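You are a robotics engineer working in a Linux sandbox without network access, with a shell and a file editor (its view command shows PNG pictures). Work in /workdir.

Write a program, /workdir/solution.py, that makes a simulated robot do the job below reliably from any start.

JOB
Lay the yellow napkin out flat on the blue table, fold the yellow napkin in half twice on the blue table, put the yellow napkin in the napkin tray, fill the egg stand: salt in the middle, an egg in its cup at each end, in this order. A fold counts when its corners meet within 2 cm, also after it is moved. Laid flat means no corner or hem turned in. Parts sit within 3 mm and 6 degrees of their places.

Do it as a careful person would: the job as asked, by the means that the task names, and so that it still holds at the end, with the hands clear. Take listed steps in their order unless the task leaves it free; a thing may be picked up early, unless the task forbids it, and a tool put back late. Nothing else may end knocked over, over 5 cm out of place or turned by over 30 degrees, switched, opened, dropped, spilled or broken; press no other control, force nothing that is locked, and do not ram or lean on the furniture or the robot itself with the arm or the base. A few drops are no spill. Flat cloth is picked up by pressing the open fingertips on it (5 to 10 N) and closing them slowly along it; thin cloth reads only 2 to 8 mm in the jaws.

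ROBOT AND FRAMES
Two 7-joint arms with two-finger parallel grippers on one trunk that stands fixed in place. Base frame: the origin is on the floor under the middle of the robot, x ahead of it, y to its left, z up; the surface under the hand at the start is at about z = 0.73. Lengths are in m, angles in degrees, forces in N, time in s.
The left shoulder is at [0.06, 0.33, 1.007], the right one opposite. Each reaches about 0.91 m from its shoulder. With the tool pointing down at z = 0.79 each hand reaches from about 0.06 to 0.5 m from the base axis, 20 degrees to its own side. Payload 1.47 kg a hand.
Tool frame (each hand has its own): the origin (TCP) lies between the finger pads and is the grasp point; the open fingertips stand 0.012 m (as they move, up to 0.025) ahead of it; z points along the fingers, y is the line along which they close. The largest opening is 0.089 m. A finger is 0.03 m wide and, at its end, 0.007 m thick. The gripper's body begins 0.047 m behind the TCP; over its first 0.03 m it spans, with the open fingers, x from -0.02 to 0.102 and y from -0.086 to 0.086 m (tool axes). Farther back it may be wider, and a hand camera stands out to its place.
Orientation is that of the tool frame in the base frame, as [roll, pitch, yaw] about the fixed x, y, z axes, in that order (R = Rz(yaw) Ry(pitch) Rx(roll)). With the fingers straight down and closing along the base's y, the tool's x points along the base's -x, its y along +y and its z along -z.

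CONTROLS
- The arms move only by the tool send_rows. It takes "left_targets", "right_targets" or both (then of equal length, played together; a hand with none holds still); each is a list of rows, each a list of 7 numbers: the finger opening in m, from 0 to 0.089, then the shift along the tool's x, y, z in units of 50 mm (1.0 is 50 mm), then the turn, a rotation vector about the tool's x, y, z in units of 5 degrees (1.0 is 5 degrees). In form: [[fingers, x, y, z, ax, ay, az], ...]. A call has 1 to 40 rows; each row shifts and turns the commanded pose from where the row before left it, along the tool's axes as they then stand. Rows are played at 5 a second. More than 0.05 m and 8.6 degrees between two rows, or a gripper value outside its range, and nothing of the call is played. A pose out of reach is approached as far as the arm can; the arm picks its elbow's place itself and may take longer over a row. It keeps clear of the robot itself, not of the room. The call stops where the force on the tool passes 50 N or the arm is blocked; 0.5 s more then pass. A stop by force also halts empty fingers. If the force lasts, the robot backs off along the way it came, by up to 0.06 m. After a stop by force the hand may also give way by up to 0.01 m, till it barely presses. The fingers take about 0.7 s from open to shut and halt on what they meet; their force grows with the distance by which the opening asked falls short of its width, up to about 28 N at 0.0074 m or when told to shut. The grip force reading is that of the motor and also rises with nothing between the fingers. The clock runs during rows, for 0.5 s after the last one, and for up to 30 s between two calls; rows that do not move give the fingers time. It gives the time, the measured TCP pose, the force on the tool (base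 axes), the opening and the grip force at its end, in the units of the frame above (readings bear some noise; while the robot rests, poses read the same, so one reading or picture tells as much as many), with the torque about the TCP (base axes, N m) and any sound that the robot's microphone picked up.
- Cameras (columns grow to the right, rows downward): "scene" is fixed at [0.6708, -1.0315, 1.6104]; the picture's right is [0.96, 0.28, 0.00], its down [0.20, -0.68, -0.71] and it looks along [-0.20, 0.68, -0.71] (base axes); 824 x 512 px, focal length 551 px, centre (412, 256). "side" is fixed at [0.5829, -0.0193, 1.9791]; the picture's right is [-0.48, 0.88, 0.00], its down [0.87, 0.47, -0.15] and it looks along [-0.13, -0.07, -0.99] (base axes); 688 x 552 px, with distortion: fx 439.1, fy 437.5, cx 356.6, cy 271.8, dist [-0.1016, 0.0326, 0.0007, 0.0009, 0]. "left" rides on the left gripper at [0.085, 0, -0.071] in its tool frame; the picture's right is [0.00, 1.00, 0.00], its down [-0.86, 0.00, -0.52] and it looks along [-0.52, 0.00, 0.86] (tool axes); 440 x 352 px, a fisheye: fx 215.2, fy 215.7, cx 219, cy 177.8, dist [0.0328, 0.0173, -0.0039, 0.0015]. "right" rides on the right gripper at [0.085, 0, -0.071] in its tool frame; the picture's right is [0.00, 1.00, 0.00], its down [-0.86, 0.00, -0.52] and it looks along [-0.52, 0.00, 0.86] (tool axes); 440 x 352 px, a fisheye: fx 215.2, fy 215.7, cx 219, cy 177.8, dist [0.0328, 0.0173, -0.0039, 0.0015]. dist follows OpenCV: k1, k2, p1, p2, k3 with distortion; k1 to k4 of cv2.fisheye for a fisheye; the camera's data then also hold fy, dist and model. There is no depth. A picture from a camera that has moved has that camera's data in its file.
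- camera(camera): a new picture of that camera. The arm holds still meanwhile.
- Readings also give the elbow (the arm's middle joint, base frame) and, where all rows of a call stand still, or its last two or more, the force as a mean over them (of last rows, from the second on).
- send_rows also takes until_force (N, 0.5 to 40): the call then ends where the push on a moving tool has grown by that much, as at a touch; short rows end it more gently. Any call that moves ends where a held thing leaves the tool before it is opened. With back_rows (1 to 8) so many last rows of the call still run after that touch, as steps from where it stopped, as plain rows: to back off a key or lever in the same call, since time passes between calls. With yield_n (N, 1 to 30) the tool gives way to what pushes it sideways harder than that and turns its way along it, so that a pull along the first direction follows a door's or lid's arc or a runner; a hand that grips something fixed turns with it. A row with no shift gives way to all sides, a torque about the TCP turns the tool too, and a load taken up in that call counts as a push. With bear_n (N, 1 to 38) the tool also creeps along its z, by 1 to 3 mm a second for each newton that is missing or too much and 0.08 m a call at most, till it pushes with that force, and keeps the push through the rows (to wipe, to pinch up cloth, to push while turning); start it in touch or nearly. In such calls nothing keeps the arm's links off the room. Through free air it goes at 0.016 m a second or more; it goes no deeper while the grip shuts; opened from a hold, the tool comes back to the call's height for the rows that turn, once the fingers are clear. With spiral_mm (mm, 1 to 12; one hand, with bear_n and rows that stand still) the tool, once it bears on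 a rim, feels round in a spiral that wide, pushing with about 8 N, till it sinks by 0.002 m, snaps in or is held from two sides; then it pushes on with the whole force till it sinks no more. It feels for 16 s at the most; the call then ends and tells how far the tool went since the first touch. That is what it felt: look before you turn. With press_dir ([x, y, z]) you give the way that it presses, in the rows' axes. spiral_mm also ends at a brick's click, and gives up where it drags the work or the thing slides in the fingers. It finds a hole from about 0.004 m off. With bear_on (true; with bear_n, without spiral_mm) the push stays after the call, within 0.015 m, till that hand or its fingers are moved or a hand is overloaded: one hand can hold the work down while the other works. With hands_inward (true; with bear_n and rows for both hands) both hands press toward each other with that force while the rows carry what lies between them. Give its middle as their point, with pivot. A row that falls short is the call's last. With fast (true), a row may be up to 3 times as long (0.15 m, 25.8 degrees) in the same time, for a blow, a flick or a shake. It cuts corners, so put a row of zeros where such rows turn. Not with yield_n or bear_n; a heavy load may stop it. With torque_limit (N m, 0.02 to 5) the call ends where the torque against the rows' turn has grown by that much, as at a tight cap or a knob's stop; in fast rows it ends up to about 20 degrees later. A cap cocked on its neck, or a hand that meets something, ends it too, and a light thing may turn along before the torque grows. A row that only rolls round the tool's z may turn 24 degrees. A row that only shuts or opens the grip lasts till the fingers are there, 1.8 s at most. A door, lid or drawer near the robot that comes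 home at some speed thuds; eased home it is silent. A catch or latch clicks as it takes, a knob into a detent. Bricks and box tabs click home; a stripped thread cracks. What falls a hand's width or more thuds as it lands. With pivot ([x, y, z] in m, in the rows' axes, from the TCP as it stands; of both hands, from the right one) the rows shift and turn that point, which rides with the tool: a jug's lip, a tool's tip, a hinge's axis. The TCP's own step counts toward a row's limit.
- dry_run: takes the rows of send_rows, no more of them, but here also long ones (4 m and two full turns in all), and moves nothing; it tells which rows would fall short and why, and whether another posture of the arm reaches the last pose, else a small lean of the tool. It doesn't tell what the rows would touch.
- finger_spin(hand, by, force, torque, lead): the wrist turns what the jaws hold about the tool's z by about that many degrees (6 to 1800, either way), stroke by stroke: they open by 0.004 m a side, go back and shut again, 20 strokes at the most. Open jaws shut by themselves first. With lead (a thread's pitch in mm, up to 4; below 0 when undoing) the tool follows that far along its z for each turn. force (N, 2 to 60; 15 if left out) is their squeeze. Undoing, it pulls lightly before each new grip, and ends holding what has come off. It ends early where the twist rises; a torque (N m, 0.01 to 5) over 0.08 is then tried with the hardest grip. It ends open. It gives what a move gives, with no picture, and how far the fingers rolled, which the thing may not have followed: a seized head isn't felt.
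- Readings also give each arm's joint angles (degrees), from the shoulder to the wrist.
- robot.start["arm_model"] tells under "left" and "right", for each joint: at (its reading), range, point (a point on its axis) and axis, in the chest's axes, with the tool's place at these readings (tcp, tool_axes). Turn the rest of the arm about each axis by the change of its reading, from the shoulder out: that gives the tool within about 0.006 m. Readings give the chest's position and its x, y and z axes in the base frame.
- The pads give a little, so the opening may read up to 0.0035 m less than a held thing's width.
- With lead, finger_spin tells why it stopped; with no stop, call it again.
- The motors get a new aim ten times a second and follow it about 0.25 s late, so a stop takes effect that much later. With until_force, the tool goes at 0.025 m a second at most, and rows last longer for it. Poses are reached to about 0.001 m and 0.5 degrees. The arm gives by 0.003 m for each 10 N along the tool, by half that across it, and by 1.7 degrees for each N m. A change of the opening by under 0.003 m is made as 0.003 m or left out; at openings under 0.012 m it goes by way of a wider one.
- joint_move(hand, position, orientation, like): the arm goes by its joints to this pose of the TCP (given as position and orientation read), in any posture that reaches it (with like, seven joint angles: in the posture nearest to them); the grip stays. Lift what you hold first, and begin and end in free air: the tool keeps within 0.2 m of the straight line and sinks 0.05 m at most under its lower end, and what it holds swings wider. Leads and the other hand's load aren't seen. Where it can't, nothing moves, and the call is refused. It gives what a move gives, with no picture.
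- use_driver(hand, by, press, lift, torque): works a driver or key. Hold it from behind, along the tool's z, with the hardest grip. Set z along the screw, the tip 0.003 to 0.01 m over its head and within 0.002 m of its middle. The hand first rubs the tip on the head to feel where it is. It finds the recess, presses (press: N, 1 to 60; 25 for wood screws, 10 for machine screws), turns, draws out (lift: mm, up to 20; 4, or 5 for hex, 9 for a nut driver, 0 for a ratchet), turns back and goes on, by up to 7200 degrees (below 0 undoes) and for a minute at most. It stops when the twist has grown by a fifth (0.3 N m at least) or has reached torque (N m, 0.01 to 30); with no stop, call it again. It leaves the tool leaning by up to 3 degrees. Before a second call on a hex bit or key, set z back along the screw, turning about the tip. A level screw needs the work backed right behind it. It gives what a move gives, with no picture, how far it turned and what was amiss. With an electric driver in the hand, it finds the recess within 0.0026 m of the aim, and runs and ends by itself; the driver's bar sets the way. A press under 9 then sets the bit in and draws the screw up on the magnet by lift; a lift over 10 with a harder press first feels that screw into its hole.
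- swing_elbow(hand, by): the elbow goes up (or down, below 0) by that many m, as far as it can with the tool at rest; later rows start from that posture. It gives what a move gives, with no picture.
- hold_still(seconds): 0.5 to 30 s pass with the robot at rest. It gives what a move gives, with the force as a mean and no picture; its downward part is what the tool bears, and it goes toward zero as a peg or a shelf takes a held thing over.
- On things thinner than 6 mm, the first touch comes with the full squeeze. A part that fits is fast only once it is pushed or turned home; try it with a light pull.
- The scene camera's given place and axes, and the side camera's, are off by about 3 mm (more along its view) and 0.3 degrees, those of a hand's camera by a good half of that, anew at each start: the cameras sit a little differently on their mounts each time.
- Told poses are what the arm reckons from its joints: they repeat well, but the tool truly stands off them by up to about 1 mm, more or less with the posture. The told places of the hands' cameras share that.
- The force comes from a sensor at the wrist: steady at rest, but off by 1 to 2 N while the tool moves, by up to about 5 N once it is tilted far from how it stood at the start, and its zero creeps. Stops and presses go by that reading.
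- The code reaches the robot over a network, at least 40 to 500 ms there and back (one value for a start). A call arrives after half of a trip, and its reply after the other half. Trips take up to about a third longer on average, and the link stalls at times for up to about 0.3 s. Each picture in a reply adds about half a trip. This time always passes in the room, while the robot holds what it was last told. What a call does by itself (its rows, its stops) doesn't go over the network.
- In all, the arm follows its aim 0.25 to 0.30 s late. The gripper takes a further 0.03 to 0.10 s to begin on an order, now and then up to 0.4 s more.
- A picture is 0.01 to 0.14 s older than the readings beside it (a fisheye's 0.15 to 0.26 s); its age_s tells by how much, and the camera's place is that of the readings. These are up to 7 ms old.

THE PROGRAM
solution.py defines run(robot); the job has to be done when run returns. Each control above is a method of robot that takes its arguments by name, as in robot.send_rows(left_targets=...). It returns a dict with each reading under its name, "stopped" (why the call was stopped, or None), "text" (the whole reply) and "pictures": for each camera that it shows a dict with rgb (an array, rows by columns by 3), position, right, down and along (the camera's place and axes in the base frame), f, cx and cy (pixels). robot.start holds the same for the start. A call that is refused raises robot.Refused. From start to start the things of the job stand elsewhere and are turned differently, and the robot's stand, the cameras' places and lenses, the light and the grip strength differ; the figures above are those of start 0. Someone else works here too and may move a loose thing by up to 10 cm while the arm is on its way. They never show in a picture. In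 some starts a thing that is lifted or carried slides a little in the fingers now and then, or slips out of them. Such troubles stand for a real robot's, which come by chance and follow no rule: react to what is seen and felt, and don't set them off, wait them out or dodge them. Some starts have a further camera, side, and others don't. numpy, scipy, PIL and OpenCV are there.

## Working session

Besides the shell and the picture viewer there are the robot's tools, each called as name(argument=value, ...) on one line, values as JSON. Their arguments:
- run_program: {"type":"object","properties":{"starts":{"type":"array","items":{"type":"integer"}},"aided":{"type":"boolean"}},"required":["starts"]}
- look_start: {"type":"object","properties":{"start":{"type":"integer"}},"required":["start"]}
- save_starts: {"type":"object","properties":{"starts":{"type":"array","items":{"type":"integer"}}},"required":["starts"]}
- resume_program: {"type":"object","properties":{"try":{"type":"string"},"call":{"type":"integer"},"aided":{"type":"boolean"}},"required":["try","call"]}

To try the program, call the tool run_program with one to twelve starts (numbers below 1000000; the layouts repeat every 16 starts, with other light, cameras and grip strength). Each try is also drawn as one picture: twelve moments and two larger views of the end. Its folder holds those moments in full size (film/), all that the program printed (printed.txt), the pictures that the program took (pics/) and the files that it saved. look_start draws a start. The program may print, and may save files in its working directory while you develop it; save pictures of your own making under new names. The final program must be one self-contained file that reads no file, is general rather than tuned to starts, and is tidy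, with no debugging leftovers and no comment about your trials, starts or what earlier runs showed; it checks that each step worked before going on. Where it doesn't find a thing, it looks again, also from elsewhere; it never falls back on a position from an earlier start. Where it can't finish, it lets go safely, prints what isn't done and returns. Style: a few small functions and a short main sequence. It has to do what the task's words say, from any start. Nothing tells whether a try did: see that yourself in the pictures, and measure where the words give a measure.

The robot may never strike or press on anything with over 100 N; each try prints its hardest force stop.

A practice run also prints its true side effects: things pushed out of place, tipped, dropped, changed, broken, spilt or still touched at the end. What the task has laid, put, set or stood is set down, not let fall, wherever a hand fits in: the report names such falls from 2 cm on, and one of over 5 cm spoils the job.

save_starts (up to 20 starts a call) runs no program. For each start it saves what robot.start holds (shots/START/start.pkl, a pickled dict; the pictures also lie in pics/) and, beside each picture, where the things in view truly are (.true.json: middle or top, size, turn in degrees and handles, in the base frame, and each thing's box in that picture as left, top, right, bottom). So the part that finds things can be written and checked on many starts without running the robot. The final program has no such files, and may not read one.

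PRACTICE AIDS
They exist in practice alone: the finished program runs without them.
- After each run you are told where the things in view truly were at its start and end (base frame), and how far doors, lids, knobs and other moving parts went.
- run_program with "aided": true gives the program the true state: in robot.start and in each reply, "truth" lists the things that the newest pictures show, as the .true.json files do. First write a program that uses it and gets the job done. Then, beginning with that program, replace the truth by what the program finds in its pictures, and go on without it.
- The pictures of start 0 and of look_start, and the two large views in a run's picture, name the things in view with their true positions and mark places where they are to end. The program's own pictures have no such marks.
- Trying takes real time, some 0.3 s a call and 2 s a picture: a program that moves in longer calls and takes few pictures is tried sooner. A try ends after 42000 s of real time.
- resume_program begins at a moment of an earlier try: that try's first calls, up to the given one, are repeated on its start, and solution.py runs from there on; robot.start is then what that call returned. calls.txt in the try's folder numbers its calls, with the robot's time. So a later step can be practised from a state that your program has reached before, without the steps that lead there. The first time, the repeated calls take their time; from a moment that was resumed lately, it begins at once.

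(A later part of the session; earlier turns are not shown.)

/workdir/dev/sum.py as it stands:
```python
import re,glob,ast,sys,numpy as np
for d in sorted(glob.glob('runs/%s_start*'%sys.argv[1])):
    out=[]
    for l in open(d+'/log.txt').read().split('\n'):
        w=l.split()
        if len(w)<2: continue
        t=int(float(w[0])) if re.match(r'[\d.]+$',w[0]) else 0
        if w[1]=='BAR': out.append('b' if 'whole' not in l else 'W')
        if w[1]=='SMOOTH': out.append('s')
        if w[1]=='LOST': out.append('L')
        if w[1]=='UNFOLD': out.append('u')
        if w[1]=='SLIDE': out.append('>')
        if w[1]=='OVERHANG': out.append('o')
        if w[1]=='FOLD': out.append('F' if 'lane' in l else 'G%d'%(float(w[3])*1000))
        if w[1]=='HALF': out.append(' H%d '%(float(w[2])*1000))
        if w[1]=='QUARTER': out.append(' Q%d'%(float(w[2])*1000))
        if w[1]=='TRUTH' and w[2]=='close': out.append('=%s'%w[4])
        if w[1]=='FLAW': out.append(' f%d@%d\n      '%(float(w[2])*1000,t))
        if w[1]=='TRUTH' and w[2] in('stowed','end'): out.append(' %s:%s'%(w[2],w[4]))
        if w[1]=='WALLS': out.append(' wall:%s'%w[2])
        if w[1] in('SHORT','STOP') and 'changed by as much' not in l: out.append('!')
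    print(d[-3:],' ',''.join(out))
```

run_program(starts=[208,210,211,212,214,215,216,217,219,221,222,223], aided=true)

```text
start 208: the program ran to its end; ended at 626 s after 357 calls; force stops 0; side effects: none; picture: runs/062_start208/film.png
truly, at the start (base frame, m): yellow napkin middle [0.49, -0.239, 0.754], its own corners [[0.557, -0.243, 0.731], [0.499, -0.328, 0.733], [0.45, -0.306, 0.731], [0.51, -0.154, 0.731]], 19% lying open; blue table top [0.551, -0.215, 0.73], turned -90.0 degrees; tray top [0.43, -0.536, 0.736], turned -84.0 degrees; egg cup middle [0.474, 0.206, 0.753], turned -118.0 degrees; boiled egg middle [0.346, 0.148, 0.762], turned -98.0 degrees; egg cup middle [0.442, -0.053, 0.753], turned 177.0 degrees; boiled egg middle [0.454, 0.088, 0.758], turned -89.0 degrees; salt shaker middle [0.361, -0.059, 0.76], turned 162.0 degrees; pulp egg holder middle [0.341, 0.111, 0.74], turned -98.0 degrees; egg stand middle [0.565, 0.12, 0.74], turned -90.0 degrees; napkin tray middle [0.43, -0.536, 0.744], turned -84.0 degrees
truly, at the end (base frame, m): yellow napkin middle [0.464, -0.5, 0.74], its own corners [[0.529, -0.412, 0.75], [0.53, -0.417, 0.747], [0.534, -0.418, 0.737], [0.529, -0.412, 0.752]], 24% lying open; blue table top [0.551, -0.215, 0.73], turned -90.0 degrees; tray top [0.43, -0.536, 0.736], turned -84.0 degrees; egg cup middle [0.565, 0.184, 0.764], turned -162.0 degrees; boiled egg middle [0.564, 0.184, 0.793], turned -143.0 degrees; egg cup middle [0.566, 0.055, 0.764], turned 130.0 degrees; boiled egg middle [0.566, 0.055, 0.793], turned -132.0 degrees; salt shaker middle [0.565, 0.119, 0.771], turned 105.0 degrees; egg stand middle [0.565, 0.12, 0.74], turned -90.0 degrees; pulp egg holder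 middle [0.341, 0.111, 0.74], turned -98.0 degrees; napkin tray middle [0.43, -0.536, 0.744], turned -84.0 degrees; radio tuning knob middle [0.599, 0.531, 0.956], turned to 0.0 degrees (shut 0.0, open 270.0); radio volume knob middle [0.599, 0.578, 0.956], turned to 0.0 degrees (shut 0.0, open 270.0); coaster drawer middle [0.46, 0.575, 0.775], slid to 0.0 (shut 0.0, open 0.328)
truly, parts that move: radio tuning knob turns from 0 (shut) to 270 (open) degrees: 0 at the start, 0 to 0 on the way, 0 at the end; radio volume knob turns from 0 (shut) to 270 (open) degrees: 0 at the start, 0 to 0 on the way, 0 at the end; coaster drawer slides from 0 (shut) to 328 (open) mm: 0 at the start, 0 to 0 on the way, 0 at the end; terrace window handle turns from 0 (shut) to 90 (open) degrees: 0 at the start, 0 to 0 on the way, 0 at the end

start 210: the program ran to its end; ended at 638 s after 373 calls; force stops 0; side effects: none; picture: runs/062_start210/film.png
truly, at the start (base frame, m): yellow napkin middle [0.553, -0.116, 0.75], its own corners [[0.618, -0.109, 0.731], [0.605, -0.201, 0.731], [0.535, -0.185, 0.731], [0.562, -0.022, 0.731]], 18% lying open; blue table top [0.601, -0.115, 0.73], turned -90.0 degrees; tray top [0.604, -0.388, 0.736], turned -91.0 degrees; egg cup middle [0.508, 0.334, 0.753], turned 92.0 degrees; boiled egg middle [0.319, 0.29, 0.758], turned 144.0 degrees; egg cup middle [0.511, 0.165, 0.753], turned 174.0 degrees; boiled egg middle [0.382, -0.007, 0.758], turned -58.0 degrees; salt shaker middle [0.348, 0.071, 0.76], turned -87.0 degrees; pulp egg holder middle [0.4, 0.22, 0.74], turned -90.0 degrees; egg stand middle [0.615, 0.22, 0.74], turned -90.0 degrees; napkin tray middle [0.604, -0.388, 0.744], turned -91.0 degrees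; radio tuning knob middle [0.649, 0.631, 0.956], turned to 0.0 degrees (shut 0.0, open 270.0)
truly, at the end (base frame, m): yellow napkin middle [0.577, -0.361, 0.739], its own corners [[0.516, -0.276, 0.753], [0.514, -0.27, 0.746], [0.493, -0.29, 0.74], [0.489, -0.292, 0.737]], 27% lying open; blue table top [0.601, -0.115, 0.73], turned -90.0 degrees; tray top [0.604, -0.388, 0.736], turned -91.0 degrees; egg cup middle [0.614, 0.285, 0.764], turned 91.0 degrees; boiled egg middle [0.614, 0.285, 0.793], turned 97.0 degrees; egg cup middle [0.615, 0.156, 0.764], turned 95.0 degrees; boiled egg middle [0.614, 0.155, 0.793], turned -103.0 degrees; salt shaker middle [0.615, 0.22, 0.771], turned -135.0 degrees; egg stand middle [0.615, 0.22, 0.74], turned -90.0 degrees; pulp egg holder middle [0.4, 0.219, 0.74], turned -90.0 degrees; radio tuning knob middle [0.649, 0.631, 0.956], turned to 0.0 degrees (shut 0.0, open 270.0); napkin tray middle [0.604, -0.388, 0.744], turned -91.0 degrees; radio volume knob middle [0.649, 0.678, 0.956], turned to 0.0 degrees (shut 0.0, open 270.0); coaster drawer middle [0.51, 0.675, 0.775], slid to 0.0 (shut 0.0, open 0.328)
truly, parts that move: radio tuning knob turns from 0 (shut) to 270 (open) degrees: 0 at the start, 0 to 0 on the way, 0 at the end; radio volume knob turns from 0 (shut) to 270 (open) degrees: 0 at the start, 0 to 0 on the way, 0 at the end; coaster drawer slides from 0 (shut) to 328 (open) mm: 0 at the start, 0 to 0 on the way, 0 at the end

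start 211: the program ran to its end; ended at 557 s after 300 calls; force stops 0; side effects: none; picture: runs/062_start211/film.png
truly, at the start (base frame, m): yellow napkin middle [0.527, -0.235, 0.749], its own corners [[0.6, -0.24, 0.731], [0.586, -0.324, 0.734], [0.511, -0.295, 0.731], [0.529, -0.136, 0.731]], 23% lying open; blue table top [0.601, -0.215, 0.73], turned -90.0 degrees; tray top [0.605, -0.518, 0.736], turned -95.0 degrees; egg cup middle [0.522, 0.104, 0.753], turned -3.0 degrees; boiled egg middle [0.345, 0.152, 0.758], turned 54.0 degrees; egg cup middle [0.594, -0.033, 0.753], turned 9.0 degrees; boiled egg middle [0.422, -0.063, 0.758], turned -116.0 degrees; salt shaker middle [0.435, 0.258, 0.76], turned 151.0 degrees; pulp egg holder middle [0.4, 0.12, 0.74], turned -90.0 degrees; egg stand middle [0.615, 0.12, 0.74], turned -90.0 degrees
truly, at the end (base frame, m): yellow napkin middle [0.46, -0.208, 0.737], its own corners [[0.376, -0.114, 0.734], [0.336, -0.183, 0.731], [0.498, -0.205, 0.742], [0.389, -0.121, 0.736]], 30% lying open; blue table top [0.601, -0.215, 0.73], turned -90.0 degrees; tray top [0.605, -0.518, 0.736], turned -95.0 degrees; egg cup middle [0.615, 0.055, 0.764], turned -51.0 degrees; boiled egg middle [0.615, 0.185, 0.793], turned -38.0 degrees; egg cup middle [0.615, 0.183, 0.764], turned -23.0 degrees; boiled egg middle [0.615, 0.056, 0.793], turned -164.0 degrees; salt shaker middle [0.615, 0.119, 0.771], turned 149.0 degrees; egg stand middle [0.615, 0.12, 0.74], turned -90.0 degrees; pulp egg holder middle [0.401, 0.119, 0.74], turned -90.0 degrees; radio tuning knob middle [0.649, 0.531, 0.956], turned to 0.0 degrees (shut 0.0, open 270.0); napkin tray middle [0.605, -0.518, 0.744], turned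 -95.0 degrees; radio volume knob middle [0.649, 0.578, 0.956], turned to 0.0 degrees (shut 0.0, open 270.0); coaster drawer middle [0.51, 0.575, 0.775], slid to 0.0 (shut 0.0, open 0.328)
truly, parts that move: radio tuning knob turns from 0 (shut) to 270 (open) degrees: 0 at the start, 0 to 0 on the way, 0 at the end; terrace window handle turns from 0 (shut) to 90 (open) degrees: 0 at the start, 0 to 0 on the way, 0 at the end; radio volume knob turns from 0 (shut) to 270 (open) degrees: 0 at the start, 0 to 0 on the way, 0 at the end; coaster drawer slides from 0 (shut) to 328 (open) mm: 0 at the start, 0 to 0 on the way, 0 at the end
The napkin is not done: late

start 212: the program ran to its end; ended at 526 s after 287 calls; force stops 0; side effects: none; picture: runs/062_start212/film.png
truly, at the start (base frame, m): yellow napkin middle [0.632, -0.195, 0.751], its own corners [[0.671, -0.238, 0.731], [0.616, -0.306, 0.732], [0.579, -0.185, 0.731], [0.68, -0.11, 0.731]], 18% lying open; blue table top [0.701, -0.165, 0.73], turned -90.0 degrees; tray top [0.714, -0.423, 0.736], turned -76.0 degrees; egg cup middle [0.56, 0.301, 0.753], turned -84.0 degrees; boiled egg middle [0.482, 0.296, 0.758], turned -25.0 degrees; egg cup middle [0.555, 0.047, 0.753], turned -51.0 degrees; boiled egg middle [0.476, -0.036, 0.758], turned 89.0 degrees; salt shaker middle [0.631, 0.272, 0.76], turned -178.0 degrees; pulp egg holder middle [0.5, 0.17, 0.74], turned -90.0 degrees; napkin tray middle [0.714, -0.423, 0.744], turned -76.0 degrees; egg stand middle [0.715, 0.17, 0.74], turned -90.0 degrees
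truly, at the end (base frame, m): yellow napkin middle [0.632, -0.195, 0.751], its own corners [[0.671, -0.238, 0.731], [0.616, -0.306, 0.732], [0.579, -0.185, 0.731], [0.68, -0.11, 0.731]], 18% lying open; blue table top [0.701, -0.165, 0.73], turned -90.0 degrees; tray top [0.714, -0.423, 0.736], turned -76.0 degrees; egg cup middle [0.56, 0.301, 0.753], turned -84.0 degrees; boiled egg middle [0.482, 0.296, 0.758], turned -25.0 degrees; egg cup middle [0.508, 0.081, 0.753], turned -49.0 degrees; boiled egg middle [0.602, 0.152, 0.75], turned 137.0 degrees; salt shaker middle [0.715, 0.169, 0.771], turned 153.0 degrees; pulp egg holder middle [0.5, 0.171, 0.74], turned -90.0 degrees; egg stand middle [0.715, 0.17, 0.74], turned -90.0 degrees
truly, parts that move: terrace window handle turns from 0 (shut) to 90 (open) degrees: 0 at the start, 0 to 0 on the way, 0 at the end; radio tuning knob turns from 0 (shut) to 270 (open) degrees: 0 at the start, 0 to 0 on the way, 0 at the end; radio volume knob turns from 0 (shut) to 270 (open) degrees: 0 at the start, 0 to 0 on the way, 0 at the end; coaster drawer slides from 0 (shut) to 328 (open) mm: 0 at the start, 0 to 0 on the way, 0 at the end
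The napkin is not done: the table is not clear for the napkin
The egg stand is not done: the cup is not in its place in the egg stand

start 214: the program ran to its end; ended at 544 s after 293 calls; force stops 0; side effects: none; picture: runs/062_start214/film.png
truly, at the start (base frame, m): yellow napkin middle [0.556, -0.181, 0.75], its own corners [[0.624, -0.173, 0.731], [0.601, -0.263, 0.732], [0.532, -0.254, 0.731], [0.546, -0.066, 0.731]], 20% lying open; blue table top [0.651, -0.165, 0.73], turned -90.0 degrees; tray top [0.561, -0.405, 0.736], turned -103.0 degrees; egg cup middle [0.574, 0.233, 0.753], turned 139.0 degrees; boiled egg middle [0.41, 0.282, 0.758], turned 96.0 degrees; egg cup middle [0.478, -0.049, 0.753], turned -149.0 degrees; boiled egg middle [0.414, 0.047, 0.758], turned 69.0 degrees; salt shaker middle [0.477, 0.06, 0.76], turned 47.0 degrees; pulp egg holder middle [0.45, 0.17, 0.74], turned -90.0 degrees; egg stand middle [0.665, 0.17, 0.74], turned -90.0 degrees; napkin tray middle [0.561, -0.405, 0.744], turned -103.0 degrees; radio tuning knob middle [0.699, 0.581, 0.956], turned to 0.0 degrees (shut 0.0, open 270.0)
truly, at the end (base frame, m): yellow napkin middle [0.502, -0.1, 0.737], its own corners [[0.43, 0.032, 0.745], [0.423, 0.025, 0.737], [0.368, -0.129, 0.731], [0.574, -0.16, 0.758]], 35% lying open; blue table top [0.651, -0.165, 0.73], turned -90.0 degrees; tray top [0.561, -0.405, 0.736], turned -103.0 degrees; egg cup middle [0.665, 0.105, 0.764], turned 92.0 degrees; boiled egg middle [0.666, 0.233, 0.793], turned 93.0 degrees; egg cup middle [0.666, 0.233, 0.764], turned 163.0 degrees; boiled egg middle [0.666, 0.106, 0.793], turned -56.0 degrees; salt shaker middle [0.665, 0.17, 0.771], turned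 -43.0 degrees; egg stand middle [0.665, 0.17, 0.74], turned -90.0 degrees; pulp egg holder middle [0.45, 0.169, 0.74], turned -90.0 degrees; radio tuning knob middle [0.699, 0.581, 0.956], turned to 0.0 degrees (shut 0.0, open 270.0); napkin tray middle [0.561, -0.405, 0.744], turned -103.0 degrees; radio volume knob middle [0.699, 0.628, 0.956], turned to 0.0 degrees (shut 0.0, open 270.0); coaster drawer middle [0.56, 0.625, 0.775], slid to 0.0 (shut 0.0, open 0.328)
truly, parts that move: radio tuning knob turns from 0 (shut) to 270 (open) degrees: 0 at the start, 0 to 0 on the way, 0 at the end; terrace window handle turns from 0 (shut) to 90 (open) degrees: 0 at the start, 0 to 0 on the way, 0 at the end; radio volume knob turns from 0 (shut) to 270 (open) degrees: 0 at the start, 0 to 0 on the way, 0 at the end; coaster drawer slides from 0 (shut) to 328 (open) mm: 0 at the start, 0 to 0 on the way, 0 at the end
The napkin is not done: late

start 215: the program ran to its end; ended at 672 s after 416 calls; force stops 0; side effects: none; picture: runs/062_start215/film.png
truly, at the start (base frame, m): yellow napkin middle [0.61, -0.187, 0.752], its own corners [[0.663, -0.22, 0.731], [0.599, -0.284, 0.731], [0.578, -0.206, 0.731], [0.649, -0.074, 0.731]], 19% lying open; blue table top [0.651, -0.165, 0.73], turned -90.0 degrees; tray top [0.677, -0.481, 0.736], turned -117.0 degrees; egg cup middle [0.484, 0.292, 0.753], turned 33.0 degrees; boiled egg middle [0.376, 0.256, 0.758], turned -129.0 degrees; egg cup middle [0.562, 0.012, 0.753], turned -1.0 degrees; boiled egg middle [0.43, 0.025, 0.758], turned 55.0 degrees; salt shaker middle [0.579, 0.206, 0.76], turned 4.0 degrees; pulp egg holder middle [0.45, 0.17, 0.74], turned -90.0 degrees;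 egg stand middle [0.665, 0.17, 0.74], turned -90.0 degrees
truly, at the end (base frame, m): yellow napkin middle [0.665, -0.434, 0.74], its own corners [[0.633, -0.329, 0.74], [0.627, -0.327, 0.74], [0.633, -0.329, 0.742], [0.629, -0.333, 0.737]], 25% lying open; blue table top [0.651, -0.165, 0.73], turned -90.0 degrees; tray top [0.677, -0.481, 0.736], turned -117.0 degrees; egg cup middle [0.664, 0.233, 0.764], turned 33.0 degrees; boiled egg middle [0.376, 0.256, 0.758], turned -129.0 degrees; egg cup middle [0.665, 0.106, 0.764], turned -52.0 degrees; boiled egg middle [0.495, 0.02, 0.75], turned 92.0 degrees; salt shaker middle [0.666, 0.17, 0.771], turned 4.0 degrees; pulp egg holder middle [0.45, 0.17, 0.74], turned -90.0 degrees; egg stand middle [0.665, 0.17, 0.74], turned -90.0 degrees
truly, parts that move: terrace window handle turns from 0 (shut) to 90 (open) degrees: 0 at the start, 0 to 0 on the way, 0 at the end; radio tuning knob turns from 0 (shut) to 270 (open) degrees: 0 at the start, 0 to 0 on the way, 0 at the end; radio volume knob turns from 0 (shut) to 270 (open) degrees: 0 at the start, 0 to 0 on the way, 0 at the end; coaster drawer slides from 0 (shut) to 328 (open) mm: 0 at the start, 0 to 0 on the way, 0 at the end
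The egg stand is not done: the egg is not in its place in the egg stand

start 216: the program ran to its end; ended at 752 s after 374 calls; force stops 0; side effects: none; picture: runs/062_start216/film.png
truly, at the start (base frame, m): yellow napkin middle [0.485, -0.098, 0.751], its own corners [[0.549, -0.125, 0.731], [0.49, -0.2, 0.731], [0.411, -0.128, 0.733], [0.476, 0.02, 0.731]], 19% lying open; blue table top [0.551, -0.065, 0.73], turned -90.0 degrees; tray top [0.56, -0.363, 0.736], turned -90.0 degrees; egg cup middle [0.475, 0.34, 0.753], turned 97.0 degrees; boiled egg middle [0.402, 0.391, 0.758], turned -10.0 degrees; egg cup middle [0.381, 0.051, 0.753], turned 180.0 degrees; boiled egg middle [0.289, 0.247, 0.758], turned -165.0 degrees; salt shaker middle [0.434, 0.254, 0.76], turned -173.0 degrees; egg stand middle [0.565, 0.27, 0.74], turned -90.0 degrees; pulp egg holder middle [0.35, 0.27, 0.74], turned -90.0 degrees; napkin tray middle [0.56, -0.363, 0.744], turned -90.0 degrees; radio tuning knob middle [0.599, 0.681, 0.956], turned to 0.0 degrees (shut 0.0, open 270.0)
truly, at the end (base frame, m): yellow napkin middle [0.525, -0.327, 0.74], its own corners [[0.445, -0.254, 0.75], [0.451, -0.254, 0.747], [0.452, -0.246, 0.75], [0.449, -0.261, 0.75]], 25% lying open; blue table top [0.551, -0.065, 0.73], turned -90.0 degrees; tray top [0.56, -0.363, 0.736], turned -90.0 degrees; egg cup middle [0.566, 0.334, 0.764], turned 37.0 degrees; boiled egg middle [0.565, 0.206, 0.793], turned -14.0 degrees; egg cup middle [0.565, 0.206, 0.764], turned 134.0 degrees; boiled egg middle [0.566, 0.335, 0.793], turned 104.0 degrees; salt shaker middle [0.564, 0.27, 0.771], turned 114.0 degrees; egg stand middle [0.565, 0.27, 0.74], turned -90.0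 degrees; pulp egg holder middle [0.35, 0.27, 0.74], turned -90.0 degrees; radio tuning knob middle [0.599, 0.681, 0.956], turned to 0.0 degrees (shut 0.0, open 270.0); napkin tray middle [0.56, -0.363, 0.744], turned -90.0 degrees; radio volume knob middle [0.599, 0.728, 0.956], turned to 0.0 degrees (shut 0.0, open 270.0); coaster drawer middle [0.46, 0.725, 0.775], slid to 0.0 (shut 0.0, open 0.328)
truly, parts that move: radio tuning knob turns from 0 (shut) to 270 (open) degrees: 0 at the start, 0 to 0 on the way, 0 at the end; terrace window handle turns from 0 (shut) to 90 (open) degrees: 0 at the start, 0 to 0 on the way, 0 at the end; radio volume knob turns from 0 (shut) to 270 (open) degrees: 0 at the start, 0 to 0 on the way, 0 at the end; coaster drawer slides from 0 (shut) to 328 (open) mm: 0 at the start, 0 to 0 on the way, 0 at the end

start 217: the program ran to its end; ended at 579 s after 334 calls; force stops 0; side effects: none; picture: runs/062_start217/film.png
truly, at the start (base frame, m): yellow napkin middle [0.486, -0.138, 0.75], its own corners [[0.554, -0.137, 0.731], [0.532, -0.216, 0.733], [0.44, -0.202, 0.731], [0.505, -0.026, 0.731]], 22% lying open; blue table top [0.601, -0.115, 0.73], turned -90.0 degrees; tray top [0.574, -0.366, 0.736], turned -89.0 degrees; egg cup middle [0.488, 0.297, 0.753], turned 72.0 degrees; boiled egg middle [0.393, 0.354, 0.758], turned -148.0 degrees; egg cup middle [0.494, 0.21, 0.753], turned -99.0 degrees; boiled egg middle [0.383, 0.188, 0.762], turned -90.0 degrees; salt shaker middle [0.476, 0.026, 0.76], turned 126.0 degrees; pulp egg holder middle [0.383, 0.225, 0.74], turned -90.0 degrees; napkin tray middle [0.574, -0.366, 0.744], turned -89.0 degrees; egg stand middle [0.615, 0.22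, 0.74], turned -90.0 degrees
truly, at the end (base frame, m): yellow napkin middle [0.541, -0.335, 0.739], its own corners [[0.457, -0.253, 0.738], [0.459, -0.259, 0.74], [0.472, -0.253, 0.741], [0.457, -0.266, 0.74]], 25% lying open; blue table top [0.601, -0.115, 0.73], turned -90.0 degrees; tray top [0.574, -0.366, 0.736], turned -89.0 degrees; egg cup middle [0.615, 0.283, 0.764], turned 26.0 degrees; boiled egg middle [0.615, 0.283, 0.793], turned -149.0 degrees; egg cup middle [0.615, 0.156, 0.764], turned -143.0 degrees; boiled egg middle [0.615, 0.156, 0.793], turned -133.0 degrees; salt shaker middle [0.616, 0.219, 0.771], turned 81.0 degrees; egg stand middle [0.615, 0.22, 0.74], turned -90.0 degrees; pulp egg holder middle [0.383, 0.225, 0.74], turned -90.0 degrees; radio tuning knob middle [0.649, 0.631, 0.956], turned to 0.0 degrees (shut 0.0, open 270.0); napkin tray middle [0.574, -0.366, 0.744], turned -89.0 degrees; coaster drawer middle [0.51, 0.675, 0.775], slid to 0.0 (shut 0.0, open 0.328)
truly, parts that move: terrace window handle turns from 0 (shut) to 90 (open) degrees: 0 at the start, 0 to 0 on the way, 0 at the end; radio tuning knob turns from 0 (shut) to 270 (open) degrees: 0 at the start, 0 to 0 on the way, 0 at the end; radio volume knob turns from 0 (shut) to 270 (open) degrees: 0 at the start, 0 to 0 on the way, 0 at the end; coaster drawer slides from 0 (shut) to 328 (open) mm: 0 at the start, 0 to 0 on the way, 0 at the end

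start 219: the program ran to its end; ended at 509 s after 250 calls; force stops 0; side effects: none; picture: runs/062_start219/film.png
truly, at the start (base frame, m): yellow napkin middle [0.586, -0.098, 0.75], its own corners [[0.643, -0.094, 0.731], [0.609, -0.175, 0.731], [0.544, -0.145, 0.731], [0.567, 0.007, 0.731]], 20% lying open; blue table top [0.651, -0.065, 0.73], turned -90.0 degrees; tray top [0.579, -0.403, 0.736], turned -88.0 degrees; egg cup middle [0.463, 0.395, 0.753], turned 86.0 degrees; boiled egg middle [0.392, 0.281, 0.758], turned 25.0 degrees; egg cup middle [0.656, 0.126, 0.753], turned -5.0 degrees; boiled egg middle [0.475, 0.134, 0.758], turned -78.0 degrees; salt shaker middle [0.571, 0.206, 0.76], turned -23.0 degrees; napkin tray middle [0.579, -0.403, 0.744], turned -88.0 degrees; pulp egg holder middle [0.45, 0.27, 0.74], turned -90.0 degrees; egg stand middle [0.665, 0.27, 0.74], turned -90.0 degrees
truly, at the end (base frame, m): yellow napkin middle [0.436, 0.073, 0.727], its own corners [[0.362, 0.107, 0.608], [0.415, 0.106, 0.731], [0.405, 0.105, 0.736], [0.375, 0.187, 0.735]], 28% lying open; blue table top [0.651, -0.065, 0.73], turned -90.0 degrees; tray top [0.579, -0.403, 0.736], turned -88.0 degrees; egg cup middle [0.665, 0.334, 0.764], turned 87.0 degrees; boiled egg middle [0.665, 0.335, 0.793], turned -59.0 degrees; egg cup middle [0.665, 0.207, 0.764], turned -4.0 degrees; boiled egg middle [0.664, 0.207, 0.793], turned 127.0 degrees; salt shaker middle [0.665, 0.27, 0.771], turned -68.0 degrees; egg stand middle [0.665, 0.27, 0.74], turned -90.0 degrees; pulp egg holder middle [0.45, 0.27, 0.74], turned -90.0 degrees; radio tuning knob middle [0.699, 0.681, 0.956], turned to 0.0 degrees (shut 0.0, open 270.0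); napkin tray middle [0.579, -0.403, 0.744], turned -88.0 degrees; coaster drawer middle [0.56, 0.725, 0.775], slid to 0.0 (shut 0.0, open 0.328)
truly, parts that move: terrace window handle turns from 0 (shut) to 90 (open) degrees: 0 at the start, 0 to 0 on the way, 0 at the end; radio tuning knob turns from 0 (shut) to 270 (open) degrees: 0 at the start, 0 to 0 on the way, 0 at the end; radio volume knob turns from 0 (shut) to 270 (open) degrees: 0 at the start, 0 to 0 on the way, 0 at the end; coaster drawer slides from 0 (shut) to 328 (open) mm: 0 at the start, 0 to 0 on the way, 0 at the end
The napkin is not done: the napkin is not folded

start 221: the program ran to its end; ended at 648 s after 354 calls; force stops 0; side effects: none; picture: runs/062_start221/film.png
truly, at the start (base frame, m): yellow napkin middle [0.632, -0.211, 0.75], its own corners [[0.666, -0.26, 0.731], [0.593, -0.302, 0.73], [0.58, -0.207, 0.731], [0.685, -0.146, 0.731]], 18% lying open; tray top [0.689, -0.506, 0.736], turned -79.0 degrees; egg cup middle [0.542, 0.233, 0.753], turned -166.0 degrees; boiled egg middle [0.45, 0.157, 0.762], turned -90.0 degrees; egg cup middle [0.583, 0.006, 0.753], turned -171.0 degrees; boiled egg middle [0.483, -0.074, 0.758], turned 115.0 degrees; salt shaker middle [0.417, -0.091, 0.76], turned 143.0 degrees; egg stand middle [0.665, 0.12, 0.74], turned -90.0 degrees; pulp egg holder middle [0.45, 0.12, 0.74], turned -90.0 degrees; radio tuning knob middle [0.699, 0.531, 0.956], turned to 0.0 degrees (shut 0.0, open 270.0); radio volume knob middle [0.699, 0.578, 0.956], turned to 0.0 degrees (shut 0.0, open 270.0); coaster drawer middle [0.56, 0.575, 0.775], slid to 0.0 (shut 0.0, open 0.328)
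truly, at the end (base frame, m): yellow napkin middle [0.645, -0.48, 0.739], its own corners [[0.557, -0.419, 0.744], [0.553, -0.415, 0.742], [0.555, -0.422, 0.737], [0.557, -0.417, 0.738]], 25% lying open; blue table top [0.651, -0.215, 0.73], turned -90.0 degrees; tray top [0.689, -0.506, 0.736], turned -79.0 degrees; egg cup middle [0.665, 0.183, 0.764], turned -164.0 degrees; boiled egg middle [0.665, 0.183, 0.793], turned -132.0 degrees; egg cup middle [0.665, 0.056, 0.764], turned 129.0 degrees; boiled egg middle [0.663, 0.057, 0.793], turned 54.0 degrees; salt shaker middle [0.665, 0.12, 0.771], turned 99.0 degrees; egg stand middle [0.665, 0.12, 0.74], turned -90.0 degrees; pulp egg holder middle [0.451, 0.121, 0.74], turned -89.0 degrees; radio tuning knob middle [0.699, 0.531, 0.956], turned to 0.0 degrees (shut 0.0, open 270.0); coaster drawer middle [0.56, 0.575, 0.775], slid to 0.0 (shut 0.0, open 0.328)
truly, parts that move: radio tuning knob turns from 0 (shut) to 270 (open) degrees: 0 at the start, 0 to 0 on the way, 0 at the end; radio volume knob turns from 0 (shut) to 270 (open) degrees: 0 at the start, 0 to 0 on the way, 0 at the end; coaster drawer slides from 0 (shut) to 328 (open) mm: 0 at the start, 0 to 0 on the way, 0 at the end; terrace window handle turns from 0 (shut) to 90 (open) degrees: 0 at the start, 0 to 0 on the way, 0 at the end

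start 222: the program ran to its end; ended at 558 s after 347 calls; force stops 0; side effects: none; picture: runs/062_start222/film.png
truly, at the start (base frame, m): yellow napkin middle [0.603, -0.031, 0.75], its own corners [[0.679, -0.026, 0.731], [0.649, -0.123, 0.732], [0.597, -0.094, 0.731], [0.6, 0.095, 0.736]], 23% lying open; blue table top [0.651, -0.065, 0.73], turned -90.0 degrees; tray top [0.648, -0.396, 0.736], turned -66.0 degrees; egg cup middle [0.545, 0.346, 0.753], turned 40.0 degrees; boiled egg middle [0.435, 0.302, 0.762], turned -79.0 degrees; egg cup middle [0.546, 0.266, 0.753], turned 180.0 degrees; boiled egg middle [0.449, 0.229, 0.762], turned -79.0 degrees; salt shaker middle [0.412, 0.096, 0.76], turned 104.0 degrees; pulp egg holder middle [0.442, 0.266, 0.74], turned -79.0 degrees; napkin tray middle [0.648, -0.396, 0.744], turned -66.0 degrees; egg stand middle [0.665, 0.27, 0.74], turned -90.0 degrees
truly, at the end (base frame, m): yellow napkin middle [0.665, -0.347, 0.74], its own corners [[0.703, -0.244, 0.741], [0.705, -0.245, 0.737], [0.701, -0.245, 0.739], [0.701, -0.261, 0.741]], 25% lying open; blue table top [0.651, -0.065, 0.73], turned -90.0 degrees; tray top [0.648, -0.396, 0.736], turned -66.0 degrees; egg cup middle [0.666, 0.333, 0.764], turned -6.0 degrees; boiled egg middle [0.666, 0.333, 0.793], turned -127.0 degrees; egg cup middle [0.665, 0.206, 0.764], turned -165.0 degrees; boiled egg middle [0.666, 0.206, 0.793], turned -127.0 degrees; salt shaker middle [0.665, 0.27, 0.771], turned 62.0 degrees; egg stand middle [0.665, 0.27, 0.74], turned -90.0 degrees; pulp egg holder middle [0.442, 0.266, 0.74], turned -79.0 degrees; radio tuning knob middle [0.699, 0.681, 0.956], turned to 0.0 degrees (shut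 0.0, open 270.0); radio volume knob middle [0.699, 0.728, 0.956], turned to 0.0 degrees (shut 0.0, open 270.0); coaster drawer middle [0.56, 0.725, 0.775], slid to 0.0 (shut 0.0, open 0.328); napkin tray middle [0.648, -0.396, 0.744], turned -66.0 degrees
truly, parts that move: terrace window handle turns from 0 (shut) to 90 (open) degrees: 0 at the start, 0 to 0 on the way, 0 at the end; radio tuning knob turns from 0 (shut) to 270 (open) degrees: 0 at the start, 0 to 0 on the way, 0 at the end; radio volume knob turns from 0 (shut) to 270 (open) degrees: 0 at the start, 0 to 0 on the way, 0 at the end; coaster drawer slides from 0 (shut) to 328 (open) mm: 0 at the start, 0 to 0 on the way, 0 at the end

start 223: the program ran to its end; ended at 631 s after 329 calls; force stops 0; side effects: none; picture: runs/062_start223/film.png
truly, at the start (base frame, m): yellow napkin middle [0.637, -0.146, 0.753], its own corners [[0.696, -0.152, 0.731], [0.639, -0.251, 0.731], [0.569, -0.185, 0.731], [0.654, -0.028, 0.731]], 17% lying open; tray top [0.654, -0.475, 0.736], turned -124.0 degrees; egg cup middle [0.565, 0.18, 0.753], turned -57.0 degrees; boiled egg middle [0.456, 0.262, 0.758], turned 104.0 degrees; egg cup middle [0.595, 0.029, 0.753], turned -93.0 degrees; boiled egg middle [0.465, 0.129, 0.762], turned -76.0 degrees; salt shaker middle [0.451, -0.056, 0.76], turned -99.0 degrees; pulp egg holder middle [0.456, 0.165, 0.74], turned -76.0 degrees
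truly, at the end (base frame, m): yellow napkin middle [0.643, -0.425, 0.74], its own corners [[0.619, -0.326, 0.744], [0.623, -0.316, 0.737], [0.626, -0.317, 0.741], [0.626, -0.332, 0.74]], 25% lying open; blue table top [0.651, -0.165, 0.73], turned -90.0 degrees; tray top [0.654, -0.475, 0.736], turned -124.0 degrees; egg cup middle [0.665, 0.107, 0.764], turned -101.0 degrees; boiled egg middle [0.668, 0.234, 0.793], turned 109.0 degrees; egg cup middle [0.666, 0.234, 0.764], turned -78.0 degrees; boiled egg middle [0.665, 0.108, 0.793], turned -126.0 degrees; salt shaker middle [0.666, 0.169, 0.771], turned -145.0 degrees; egg stand middle [0.665, 0.17, 0.74], turned -90.0 degrees; pulp egg holder middle [0.456, 0.18, 0.74], turned -86.0 degrees; radio tuning knob middle [0.699, 0.581, 0.956], turned to 0.0 degrees (shut 0.0, open 270.0); coaster drawer middle [0.56, 0.625, 0.775], slid to 0.0 (shut 0.0, open 0.328); napkin tray middle [0.654, -0.475, 0.744], turned -124.0 degrees
truly, parts that move: terrace window handle turns from 0 (shut) to 90 (open) degrees: 0 at the start, 0 to 0 on the way, 0 at the end; radio tuning knob turns from 0 (shut) to 270 (open) degrees: 0 at the start, 0 to 0 on the way, 0 at the end; radio volume knob turns from 0 (shut) to 270 (open) degrees: 0 at the start, 0 to 0 on the way, 0 at the end; coaster drawer slides from 0 (shut) to 328 (open) mm: 0 at the start, 0 to 0 on the way, 0 at the end
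```

```bash
cd /workdir && python3 dev/sum.py 062 | cut -c1-250
```

```text
208   bbbWssF H11 >oG80 Q4=16 f9@365
      ! stowed:17 wall:17 wall:17 end:17 end:17
210   bbWssb>F H11 >oG80 Q15=30 f21@370
       stowed:35 wall:34 wall:35 end:35! end:35
211   bbWsssWsF H12 >oG80 end:164 end:164
212   !! end:206 end:206
214   bbWss>F H15 >oG80 end:240 end:240
215   bbssF H4 >oG80 Q8=24 f15@292
       stowed:11 wall:11 wall:8 end:8 end:8
216   bbWWWWbsF H7 >oG80 Q6=31 f22@454
       stowed:24 wall:22 wall:15 end:15! end:15
217   bbWWsWsF H8 >oG80 Q9=23 f17@349
       stowed:21 wall:21 wall:20 end:20 end:20
219   bbssF H83  Q72 f72@277
       end:151! end:151
221   bbWW>F H10 >oG80 Q13=9 f19@394
       stowed:9 wall:10 wall:9 end:9 end:9
222   bbbssbF H8 >oG80 Q14=19 f18@328
      ! stowed:20 wall:18 wall:17 end:17 end:17
223   bbssWF H8 >oG80 Q10=11 f24@382
       stowed:13 wall:13 wall:17 end:17 end:17
```

```bash
cd /workdir && cat src/e_place.py
```

```text
# ---------------------------------------------------------------- the table and what stands on it

SMALL = ['stand', 'holder', 'egg', 'egg', 'cup', 'cup', 'salt']
CLEAR = 0.865                                             # TCP height that passes over everything


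def eye(xy, height, yaw):
    """The pose from which a hand's camera sees a place clear of its own fingers."""
    return at(xy + heading(yaw) * (0.085 - 0.27 * height), TABLE + height - 0.071), down(yaw), OPEN


class Table:
    """The table's front and left edges, and the rigid things on it."""

    def __init__(self, arms):
        arms.settle({h: (np.array([0.33, 0.27 * SIDE[h], 1.08]), down(0), OPEN) for h in HANDS})
        self.front, self.left = table_edges(arms.picture('left'))
        self.things = []
        self.survey(arms, {'left': SMALL, 'right': ['tray']})

    def spot(self, from_front, from_left):
        return np.array([self.front + from_front, self.left - from_left])

    def all(self, kind):
        return [t for t in self.things if t.kind == kind]

    def one(self, kind):
        return self.all(kind)[0]

    def on_top(self, xy):
        return (xy[..., 0] > self.front - 0.005) & (xy[..., 0] < self.front + 0.55) & (np.abs(self.left - 0.51 - xy[..., 1]) < 0.5)

    def survey(self, arms, wanted):
        """Finds the kinds wanted of each hand's camera, from further places if need be."""
        middles = {'left': self.spot(0.18, 0.23), 'right': self.spot(0.23, 0.76)}
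        for shift, yaw in (((0, 0), 0), ((0.02, 0), 90), ((-0.04, 0.08), 45), ((0.04, 0.14), 135)):
            arms.travel({h: eye(middles[h] + np.multiply(shift, (1, -SIDE[h])), 0.4, yaw * SIDE[h]) for h in wanted})
            for hand, kinds in wanted.items():
                view = Overhead(arms.picture(hand), middles[hand], 0.34)
                self.things = [t for t in self.things if t.kind not in kinds]
                self.things += find(view, kinds, self.on_top(view.xy), self.things)
            wanted = {h: kinds for h, kinds in wanted.items() if any(len(self.all(k)) < kinds.count(k) for k in kinds)}
            if not wanted:
                return
        raise Failed('not everything was found on the table')

    def room(self, xy, skip=None):
        """Free table around these places."""
        return np.min([t.gap(xy) for t in self.things if t is not skip], 0)

    def leeway(self, points, skip=()):
        """How near these points in space come to the things, or to the cabinet at the table's left end."""
        beside = lambda t: np.abs(t.gap(points[:, :2]) + 0.003) - 0.003 if t.kind == 'tray' else t.gap(points[:, :2])
        gaps = [np.maximum(beside(t), points[:, 2] - t.top()) for t in self.things if t not in skip]
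        return np.min([*gaps, np.maximum(self.left - points[:, 1], points[:, 2] - 0.9)])

    def floor(self, xy, margin, skip=()):
        """The height of what lies under these places, or within the margin of them."""
        return np.max([np.where(t.gap(xy) < margin, t.top(), TABLE) for t in self.things if t not in skip], 0)


class Patch:
    """A square of table for the napkin, with its own axes: away from the robot, and to the left."""

    def __init__(self, centre, yaw):
        self.centre, self.yaw = np.asarray(centre), yaw
        self.away, self.left = heading(yaw), heading(yaw + 90)
        self.corners = box(centre, (CLOTH, CLOTH), yaw)

    def point(self, away, left):
        return self.centre + away * self.away + left * self.left


def choose_patch(table):
    """The best place for the open napkin between the things that have to stay."""
    centres = table.spot(0, 0) + np.mgrid[0.175:0.28:0.01, -0.58:-0.36:0.005].reshape(2, -1).T
    fixed = np.concatenate([resample(box(t.xy, BLOCKS[t.kind], t.yaw), 40) for t in table.things if t.kind in BLOCKS])
    loose = np.array([t.xy for t in table.things if t.kind not in BLOCKS])
    choices = []
    for yaw in range(-16, 17, 4):
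        outside = lambda points: np.abs((points - centres[:, None]) @ np.c_[heading(yaw), heading(yaw + 90)]).max(-1) - CLOTH / 2
        depth = box((0, 0), (CLOTH, CLOTH), yaw)[:, 0].max()
        room, edge = outside(fixed).min(1), centres[:, 0] - depth - table.front
        merit = (np.minimum(room, 0.02) + 0.2 * np.minimum(room, 0.05) + np.minimum(edge, 0.02) - 0.0002 * abs(yaw)
                 - 0.002 * (outside(loose) < 0.06).sum(1) - 0.15 * np.maximum(0, centres[:, 0] + depth - 0.68))
        choices.append((merit.max(), Patch(centres[merit.argmax()], yaw)))
    return best(choices)[1]


# ---------------------------------------------------------------- moving cups, eggs and salt

DEPTH = {'cup': 0.009, 'egg': 0.018, 'salt': 0.017}       # of a thing's waist ahead of the TCP
SQUEEZE = 0.006
RIMS = {'salt': (TABLE + 0.02, 0.0165), 'cup': (TABLE + 0.02, 0.019), 'egg': (TABLE + 0.0575, 0.025)}     # of what takes each
PROBES = np.array([(0, 0, 0), (1.6, 0, 0), (-1.6, 0, 0), (0, 1.4, 0), (0, -1.4, 0), (3.2, 0, 0), (-3.2, 0, 0)]) / 1000


def rise(arms):
    return {'left': (at(arms.position('left'), max(CLEAR, arms.position('left')[2])),)}


def look_down(arms, xy, yaw=180, height=CLEAR):
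    """A picture from the left camera, right above this place."""
    p = at(xy + 0.085 * heading(yaw), height)
    arms.travel(rise(arms), {'left': (p, reaching('left', p, yaw), 0.02)}, {})
    return arms.picture('left')


def find_rim(arms, table, kind, index, yaw=180):
    """The middle of the hole or cup in the stand that is to take this kind; looks for the stand anew if it is not there."""
    for attempt in range(3):
        stand = table.one('stand')
        hole = holes(stand)[index]
        merit, centre = fit_circle(look_down(arms, hole, yaw), hole, *RIMS[kind])
        log('rim', kind, index, merit, (centre - hole) * 1000)
        if merit > 0.68:
            stand.xy += centre - hole
            return centre
        table.survey(arms, {'left': SMALL})
    raise Failed(f'the place for the {kind} in the egg stand is not to be seen')


def calibrate(arms, table):
    """Finds how the left camera sits on its mount: its error turns with the hand, the stand does not."""
    first, second = (find_rim(arms, table, 'salt', 0, yaw) for yaw in (90, 270))
    if np.linalg.norm(second - first) < 0.014:
        arms.lens_offset['left'] += down(90).T @ at(second - first, 0) / 2
    log('lens', arms.lens_offset['left'] * 1000)


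def locate(arms, table, thing):
    """Fits a thing closely from right above it, following it if it has moved; False if it is not seen."""
    others, loose = [t for t in table.things if t is not thing], [t for t in table.things if t.kind in RADIUS]
    for attempt in range(4):
        aim, pic = thing.xy, look_down(arms, thing.xy)
        view = Overhead(pic, aim, 0.2, thing.waist()[2])
        guesses = [thing] + find(view, [thing.kind], table.on_top(view.xy) & (np.linalg.norm(view.xy - aim, axis=-1) < 0.15), others)
        merit, found = best(fit_from_above(pic, guess, table.floor(guess.xy, 0, loose)) for guess in guesses)
        note_things(arms, view, [found], merit)
        vars(thing).update(vars(found))
        if np.linalg.norm(thing.xy - aim) < 0.009:
            return merit > 0.5
    return False


def still_there(arms, thing):
    view = Overhead(arms.picture('left'), thing.xy, 0.09, thing.waist()[2])
    contrast, seen = refine(view, likeness(view, thing.kind), thing)
    log('still', contrast, (seen.xy - thing.xy) * 1000)
    return contrast > 0.15 and np.linalg.norm(seen.xy - thing.xy) < 0.008


def grasp_pose(thing, yaw, lean=0):
    """The left hand's pose for a thing, leaning over its top by so much if it lies."""
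    axes = reaching('left', thing.waist() + UP * 0.02, yaw) @ turn((0, 1, 0), -lean)
    return thing.waist() + axes @ (0.006 * (lean > 0 and thing.kind == 'egg'), 0, -DEPTH[thing.kind]), axes


def grasp_yaw(table, thing, skip=None):
    """The yaw at which the left hand has the most room at a thing."""
    beneath = [t for t in table.things if t is skip or t.gap(thing.xy) < 0]

    def merit(yaw):
        p, axes = grasp_pose(thing, yaw)
        return min(0.02, table.leeway(hand_points(p, axes, 2 * RADIUS[thing.kind] + 0.022), beneath)) - 0.05 * abs(axes[2, 1]) - 2e-5 * abs(yaw - 135)
    return max([yaw for yaw in thing.yaw % 180 + np.array([0, 180]) if yaw < 325] if thing.lying else range(30, 271, 15), key=merit)


class Hold:
    """A thing in the left hand, and the hand's pose in that thing's own axes."""

    def __init__(self, arms, thing):
        hand = arms.axes('left')
        offset = hand.T @ (arms.position('left') - thing.waist()) * (1, 0, 1)
        self.arms, self.thing, self.axes = arms, thing, thing.axes().T @ hand
        self.offset, self.body = self.axes @ offset, (thing.body() - thing.waist()) @ hand - offset

    def pose(self, goal):
        return goal.waist() + goal.axes() @ self.offset, goal.axes() @ self.axes

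    def firm(self):
        return abs(self.arms.width('left') - 2 * RADIUS[self.thing.kind]) < SQUEEZE - 0.0017


def release(arms, thing):
    """Lets a thing slide out of the fingers before they open wide and rise."""
    arms.move({'left': (None, None, arms.width('left') + 0.003), 'rows': 2}, {'rows': 4},
              {'left': (None, None, 2 * RADIUS[thing.kind] + 0.015)}, {'rows': 2},
              {'left': (arms.position('left') + UP * 0.03,), 'step': 0.015}, rise(arms))


def hover(arms, thing, p, axes):
    arms.move({'left': (at(p, CLEAR), axes)},
              {'left': (at(p, max(0.82, thing.top() + 0.035)), None, 2 * RADIUS[thing.kind] + 0.022)}, {'rows': 2})


def grasp(arms, thing, p, axes):
    """Comes down round a thing and takes it; None if the fingers meet something on the way or do not hold it."""
    arms.move({'left': (p, axes)}, {'rows': 1}, step=0.005, until_force=6)
    if arms.position('left')[2] < p[2] + (0.02 if thing.lying else 0.005):
        arms.move({'left': (None, None, 2 * RADIUS[thing.kind] - SQUEEZE)})
        hold = Hold(arms, thing)
        log('picked', thing.kind, arms.width('left'), arms.state['left_grasp_force'], arms.position('left') - p)
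        if hold.firm():
            return hold
    release(arms, thing)


def pick(arms, table, thing, lean=0):
    """Looks closely and takes a thing; None if that fails."""
    for attempt in range(3):
        if not locate(arms, table, thing):
            return None
        yaw = (thing.yaw + 180) % 360 if lean and thing.lying else grasp_yaw(table, thing)
        pose = grasp_pose(thing, yaw, lean * thing.lying)
        hover(arms, thing, *pose)
        if still_there(arms, thing):
            thing.yaw = thing.yaw if thing.lying else yaw
            return grasp(arms, thing, *pose)


def carry(arms, table, hold, goal):
    """Takes what is held to just above the goal, away from the table's edge and no higher than the things on the way demand."""
    start, end = (pack('left', *pose, arms.grip['left']) for pose in ((arms.position('left'), arms.axes('left')), hold.pose(goal)))
    length = np.linalg.norm((end - start)[:3])

    def route(bow):
        way = np.linspace(start, end, 6 + int(length / 0.017))
        way[:, 0] += bow * length * np.sin(np.linspace(0, np.pi, len(way)))
        poses = [unpack(v) for v in way]
        bodies = [np.r_[p + hold.body @ axes.T, hand_points(p, axes, opening)] for p, axes, opening in poses]
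        lifts = [(table.floor(body[:, :2], 0.012, [hold.thing]) + 0.017 - body[:, 2]).max() for body in bodies]
        lifts = ndimage.maximum_filter1d(np.maximum(lifts, 0.008), 3)
        risk = np.mean(lifts + np.abs(way[:, 0] - np.clip(way[:, 0], table.front + 0.12, table.front + 0.2)))
        return -risk - 0.01 * bow, [{'left': (p + UP * lift, axes)} for (p, axes, _), lift in zip(poses, lifts)]
    arms.move(*best(map(route, (0, 0.12, 0.25)))[1], step=0.025)


def lower(arms, hold, goal, shift):
    """Lowers what is held till it touches; gives how high above the goal that was."""
    p, axes = hold.pose(goal)
    p = p + axes @ shift
    arms.move({'left': (at(p, arms.position('left')[2] + 0.003 * shift.any()), axes)}, {'rows': 1})
    arms.move({'left': (p - UP * 0.012,)}, step=0.0025, until_force=3)
    log('lower', goal.kind, shift * 1000, (arms.position('left') - p) * 1000, arms.width('left'))
    return arms.position('left')[2] - p[2]


def put(arms, table, hold, goal):
    """Sets down what is held. If it does not go into its hole, after some feeling about, it is set aside instead."""
    snug = goal.foot > TABLE and goal.kind != 'egg'
    slack, high = 0.005 if snug else 0.018, np.inf
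    carry(arms, table, hold, goal)
    for shift in PROBES if snug else PROBES[:1]:
        if hold.firm() and high > slack:
            high = lower(arms, hold, goal, shift)
    held = hold.firm()
    if held and goal.foot > TABLE and not -0.006 < high < slack:
        put(arms, table, hold, spare_place(table, hold.thing))
        return False
    if held:
        vars(hold.thing).update(vars(goal))
    release(arms, goal)
    return held


def free_spot(table, merit):
    """The place on the table that the left hand reaches with the most merit."""
    grid = np.mgrid[table.front + 0.04:0.68:0.01, table.left - 0.55:table.left - 0.06:0.01].reshape(2, -1).T
    return grid[np.argmax(merit(grid) + in_reach('left', np.c_[grid, np.full(len(grid), 0.78)], down(0)))]


def spare_place(table, thing, patch=None):
    """Somewhere to leave a thing as it is: a standing egg in its holder, the rest on free table outside the patch."""
    if thing.kind == 'egg' and not thing.lying:
        hole = max(holes(table.one('holder')), key=lambda xy: min(t.gap(xy) for t in table.all('egg') if t is not thing))
        place = Thing('egg', hole, foot=SEATS['holder', 'egg'])
    else:
        def merit(xy):
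            room = np.minimum(table.room(xy, thing), gap(patch.corners, xy) - 0.03 if patch else 1)
            return np.minimum(room, 0.06) + 0.05 * np.minimum(xy[:, 0] - table.front, 0.1) - 0.01 * np.linalg.norm(xy - thing.xy, axis=1)
        place = Thing(thing.kind, free_spot(table, merit), thing.yaw, lying=thing.lying)
    if not place.lying:
        place.yaw = grasp_yaw(table, place, thing)
    return place


def clear_patch(arms, table, patch):
    """Sets aside what stands in the napkin's way."""
    for attempt in range(10):
        thing = next((t for t in table.things if t.kind in RADIUS and t.foot == TABLE and gap(patch.corners, t.xy) < 0.06), None)
        if thing is None:
            return
        hold = pick(arms, table, thing)
        if hold:
            put(arms, table, hold, spare_place(table, thing, patch))
        table.survey(arms, {'left': SMALL})
    raise Failed('the table is not clear for the napkin')


def bench(table, thing):
    """A place with room for the hand to lean both ways over a thing that lies with its top away from the robot."""
    def merit(xy):
        room = np.min([table.room(xy + (x, y), thing) for x in np.linspace(-0.1, 0.1, 5) for y in (-0.04, 0, 0.04)], 0)
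        reached = in_reach('left', np.c_[xy + (0.01, 0), np.full(len(xy), 0.77)], down(180) @ turn((0, 1, 0), -30))
        room = np.minimum(room, xy[:, 0] - table.front - 0.04)
        return np.minimum(room, 0.04) - 0.02 * np.linalg.norm(xy - thing.xy, axis=1) + reached * (xy[:, 1] < table.left - 0.11)
    return free_spot(table, merit)


def take_upright(arms, table, thing):
    """Takes a thing so that it can be set upright. One that lies is laid on free table and taken with a leaning hand."""
    hold = pick(arms, table, thing)
    if hold and thing.lying:
        hold = put(arms, table, hold, Thing(thing.kind, bench(table, thing), lying=True)) and pick(arms, table, thing, lean=30)
        if hold and thing.kind != 'egg':
            hold = put(arms, table, hold, Thing(thing.kind, thing.xy)) and pick(arms, table, thing)
    return hold


def sits(arms, kind, rim):
    """Whether a thing of this kind shows at this place in the stand, and whether it sits squarely there."""
    pic, z = look_down(arms, rim), SEATS['stand', kind] + WIDEST[kind]
    view = Overhead(pic, rim, 0.04, z)
    merit, centre = fit_circle(pic, rim, z, RADIUS[kind])
    there = view.sample(likeness(view, kind), rim + 0.7 * RADIUS[kind] * CIRCLE).mean() > 0.35
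    log('sits', kind, there, merit, (centre - rim) * 1000, seated(arms))
    return there, there and merit > 0.8 and np.linalg.norm(centre - rim) < 0.003


def lift_out(arms, table, egg):
    """Takes a leaning egg from its cup, with the fingertips above the rim, and leaves it on free table."""
    p, axes = grasp_pose(egg, egg.yaw)
    hover(arms, egg, p, axes)
    hold = grasp(arms, egg, p + UP * 0.0075, axes)
    if not hold:
        raise Failed('an egg leans in its cup')
    put(arms, table, hold, Thing('egg', bench(table, egg), egg.yaw))


def seat(arms, table, kind, index):
    """Brings a thing of this kind to its place in the stand and looks at whether it sits there."""
    rim, stand = find_rim(arms, table, kind, index), table.one('stand')
    choose = max if index == 2 else min
    thing = choose(table.all(kind), key=lambda t: np.linalg.norm(t.xy - holes(stand)[1]))
    hold = take_upright(arms, table, thing)
    if not hold:
        return False
    put(arms, table, hold, Thing(kind, rim, stand.yaw % 180 - 90 * thing.lying, SEATS['stand', kind]))
    there, square = sits(arms, kind, rim)
    if there:
        vars(thing).update(vars(Thing(kind, rim, stand.yaw % 180 + 90, SEATS['stand', kind])))
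    if there and not square and kind == 'egg':
        lift_out(arms, table, thing)
    return square


def fill_stand(arms, table):
    arms.travel({'right': aside('right', (0, table.left - 0.4))})
    table.survey(arms, {'left': SMALL})
    for kind, index in (('salt', 0), ('cup', 1), ('cup', 2), ('egg', 1), ('egg', 2)):
        for attempt in range(5):
            done = seat(arms, table, kind, index)
            log('SEAT', kind, index, done, seated(arms))
            if done:
                break
            table.survey(arms, {'left': ['stand'] + [kind] * SMALL.count(kind)})
        else:
            raise Failed(f'the {kind} is not in its place in the egg stand')
```

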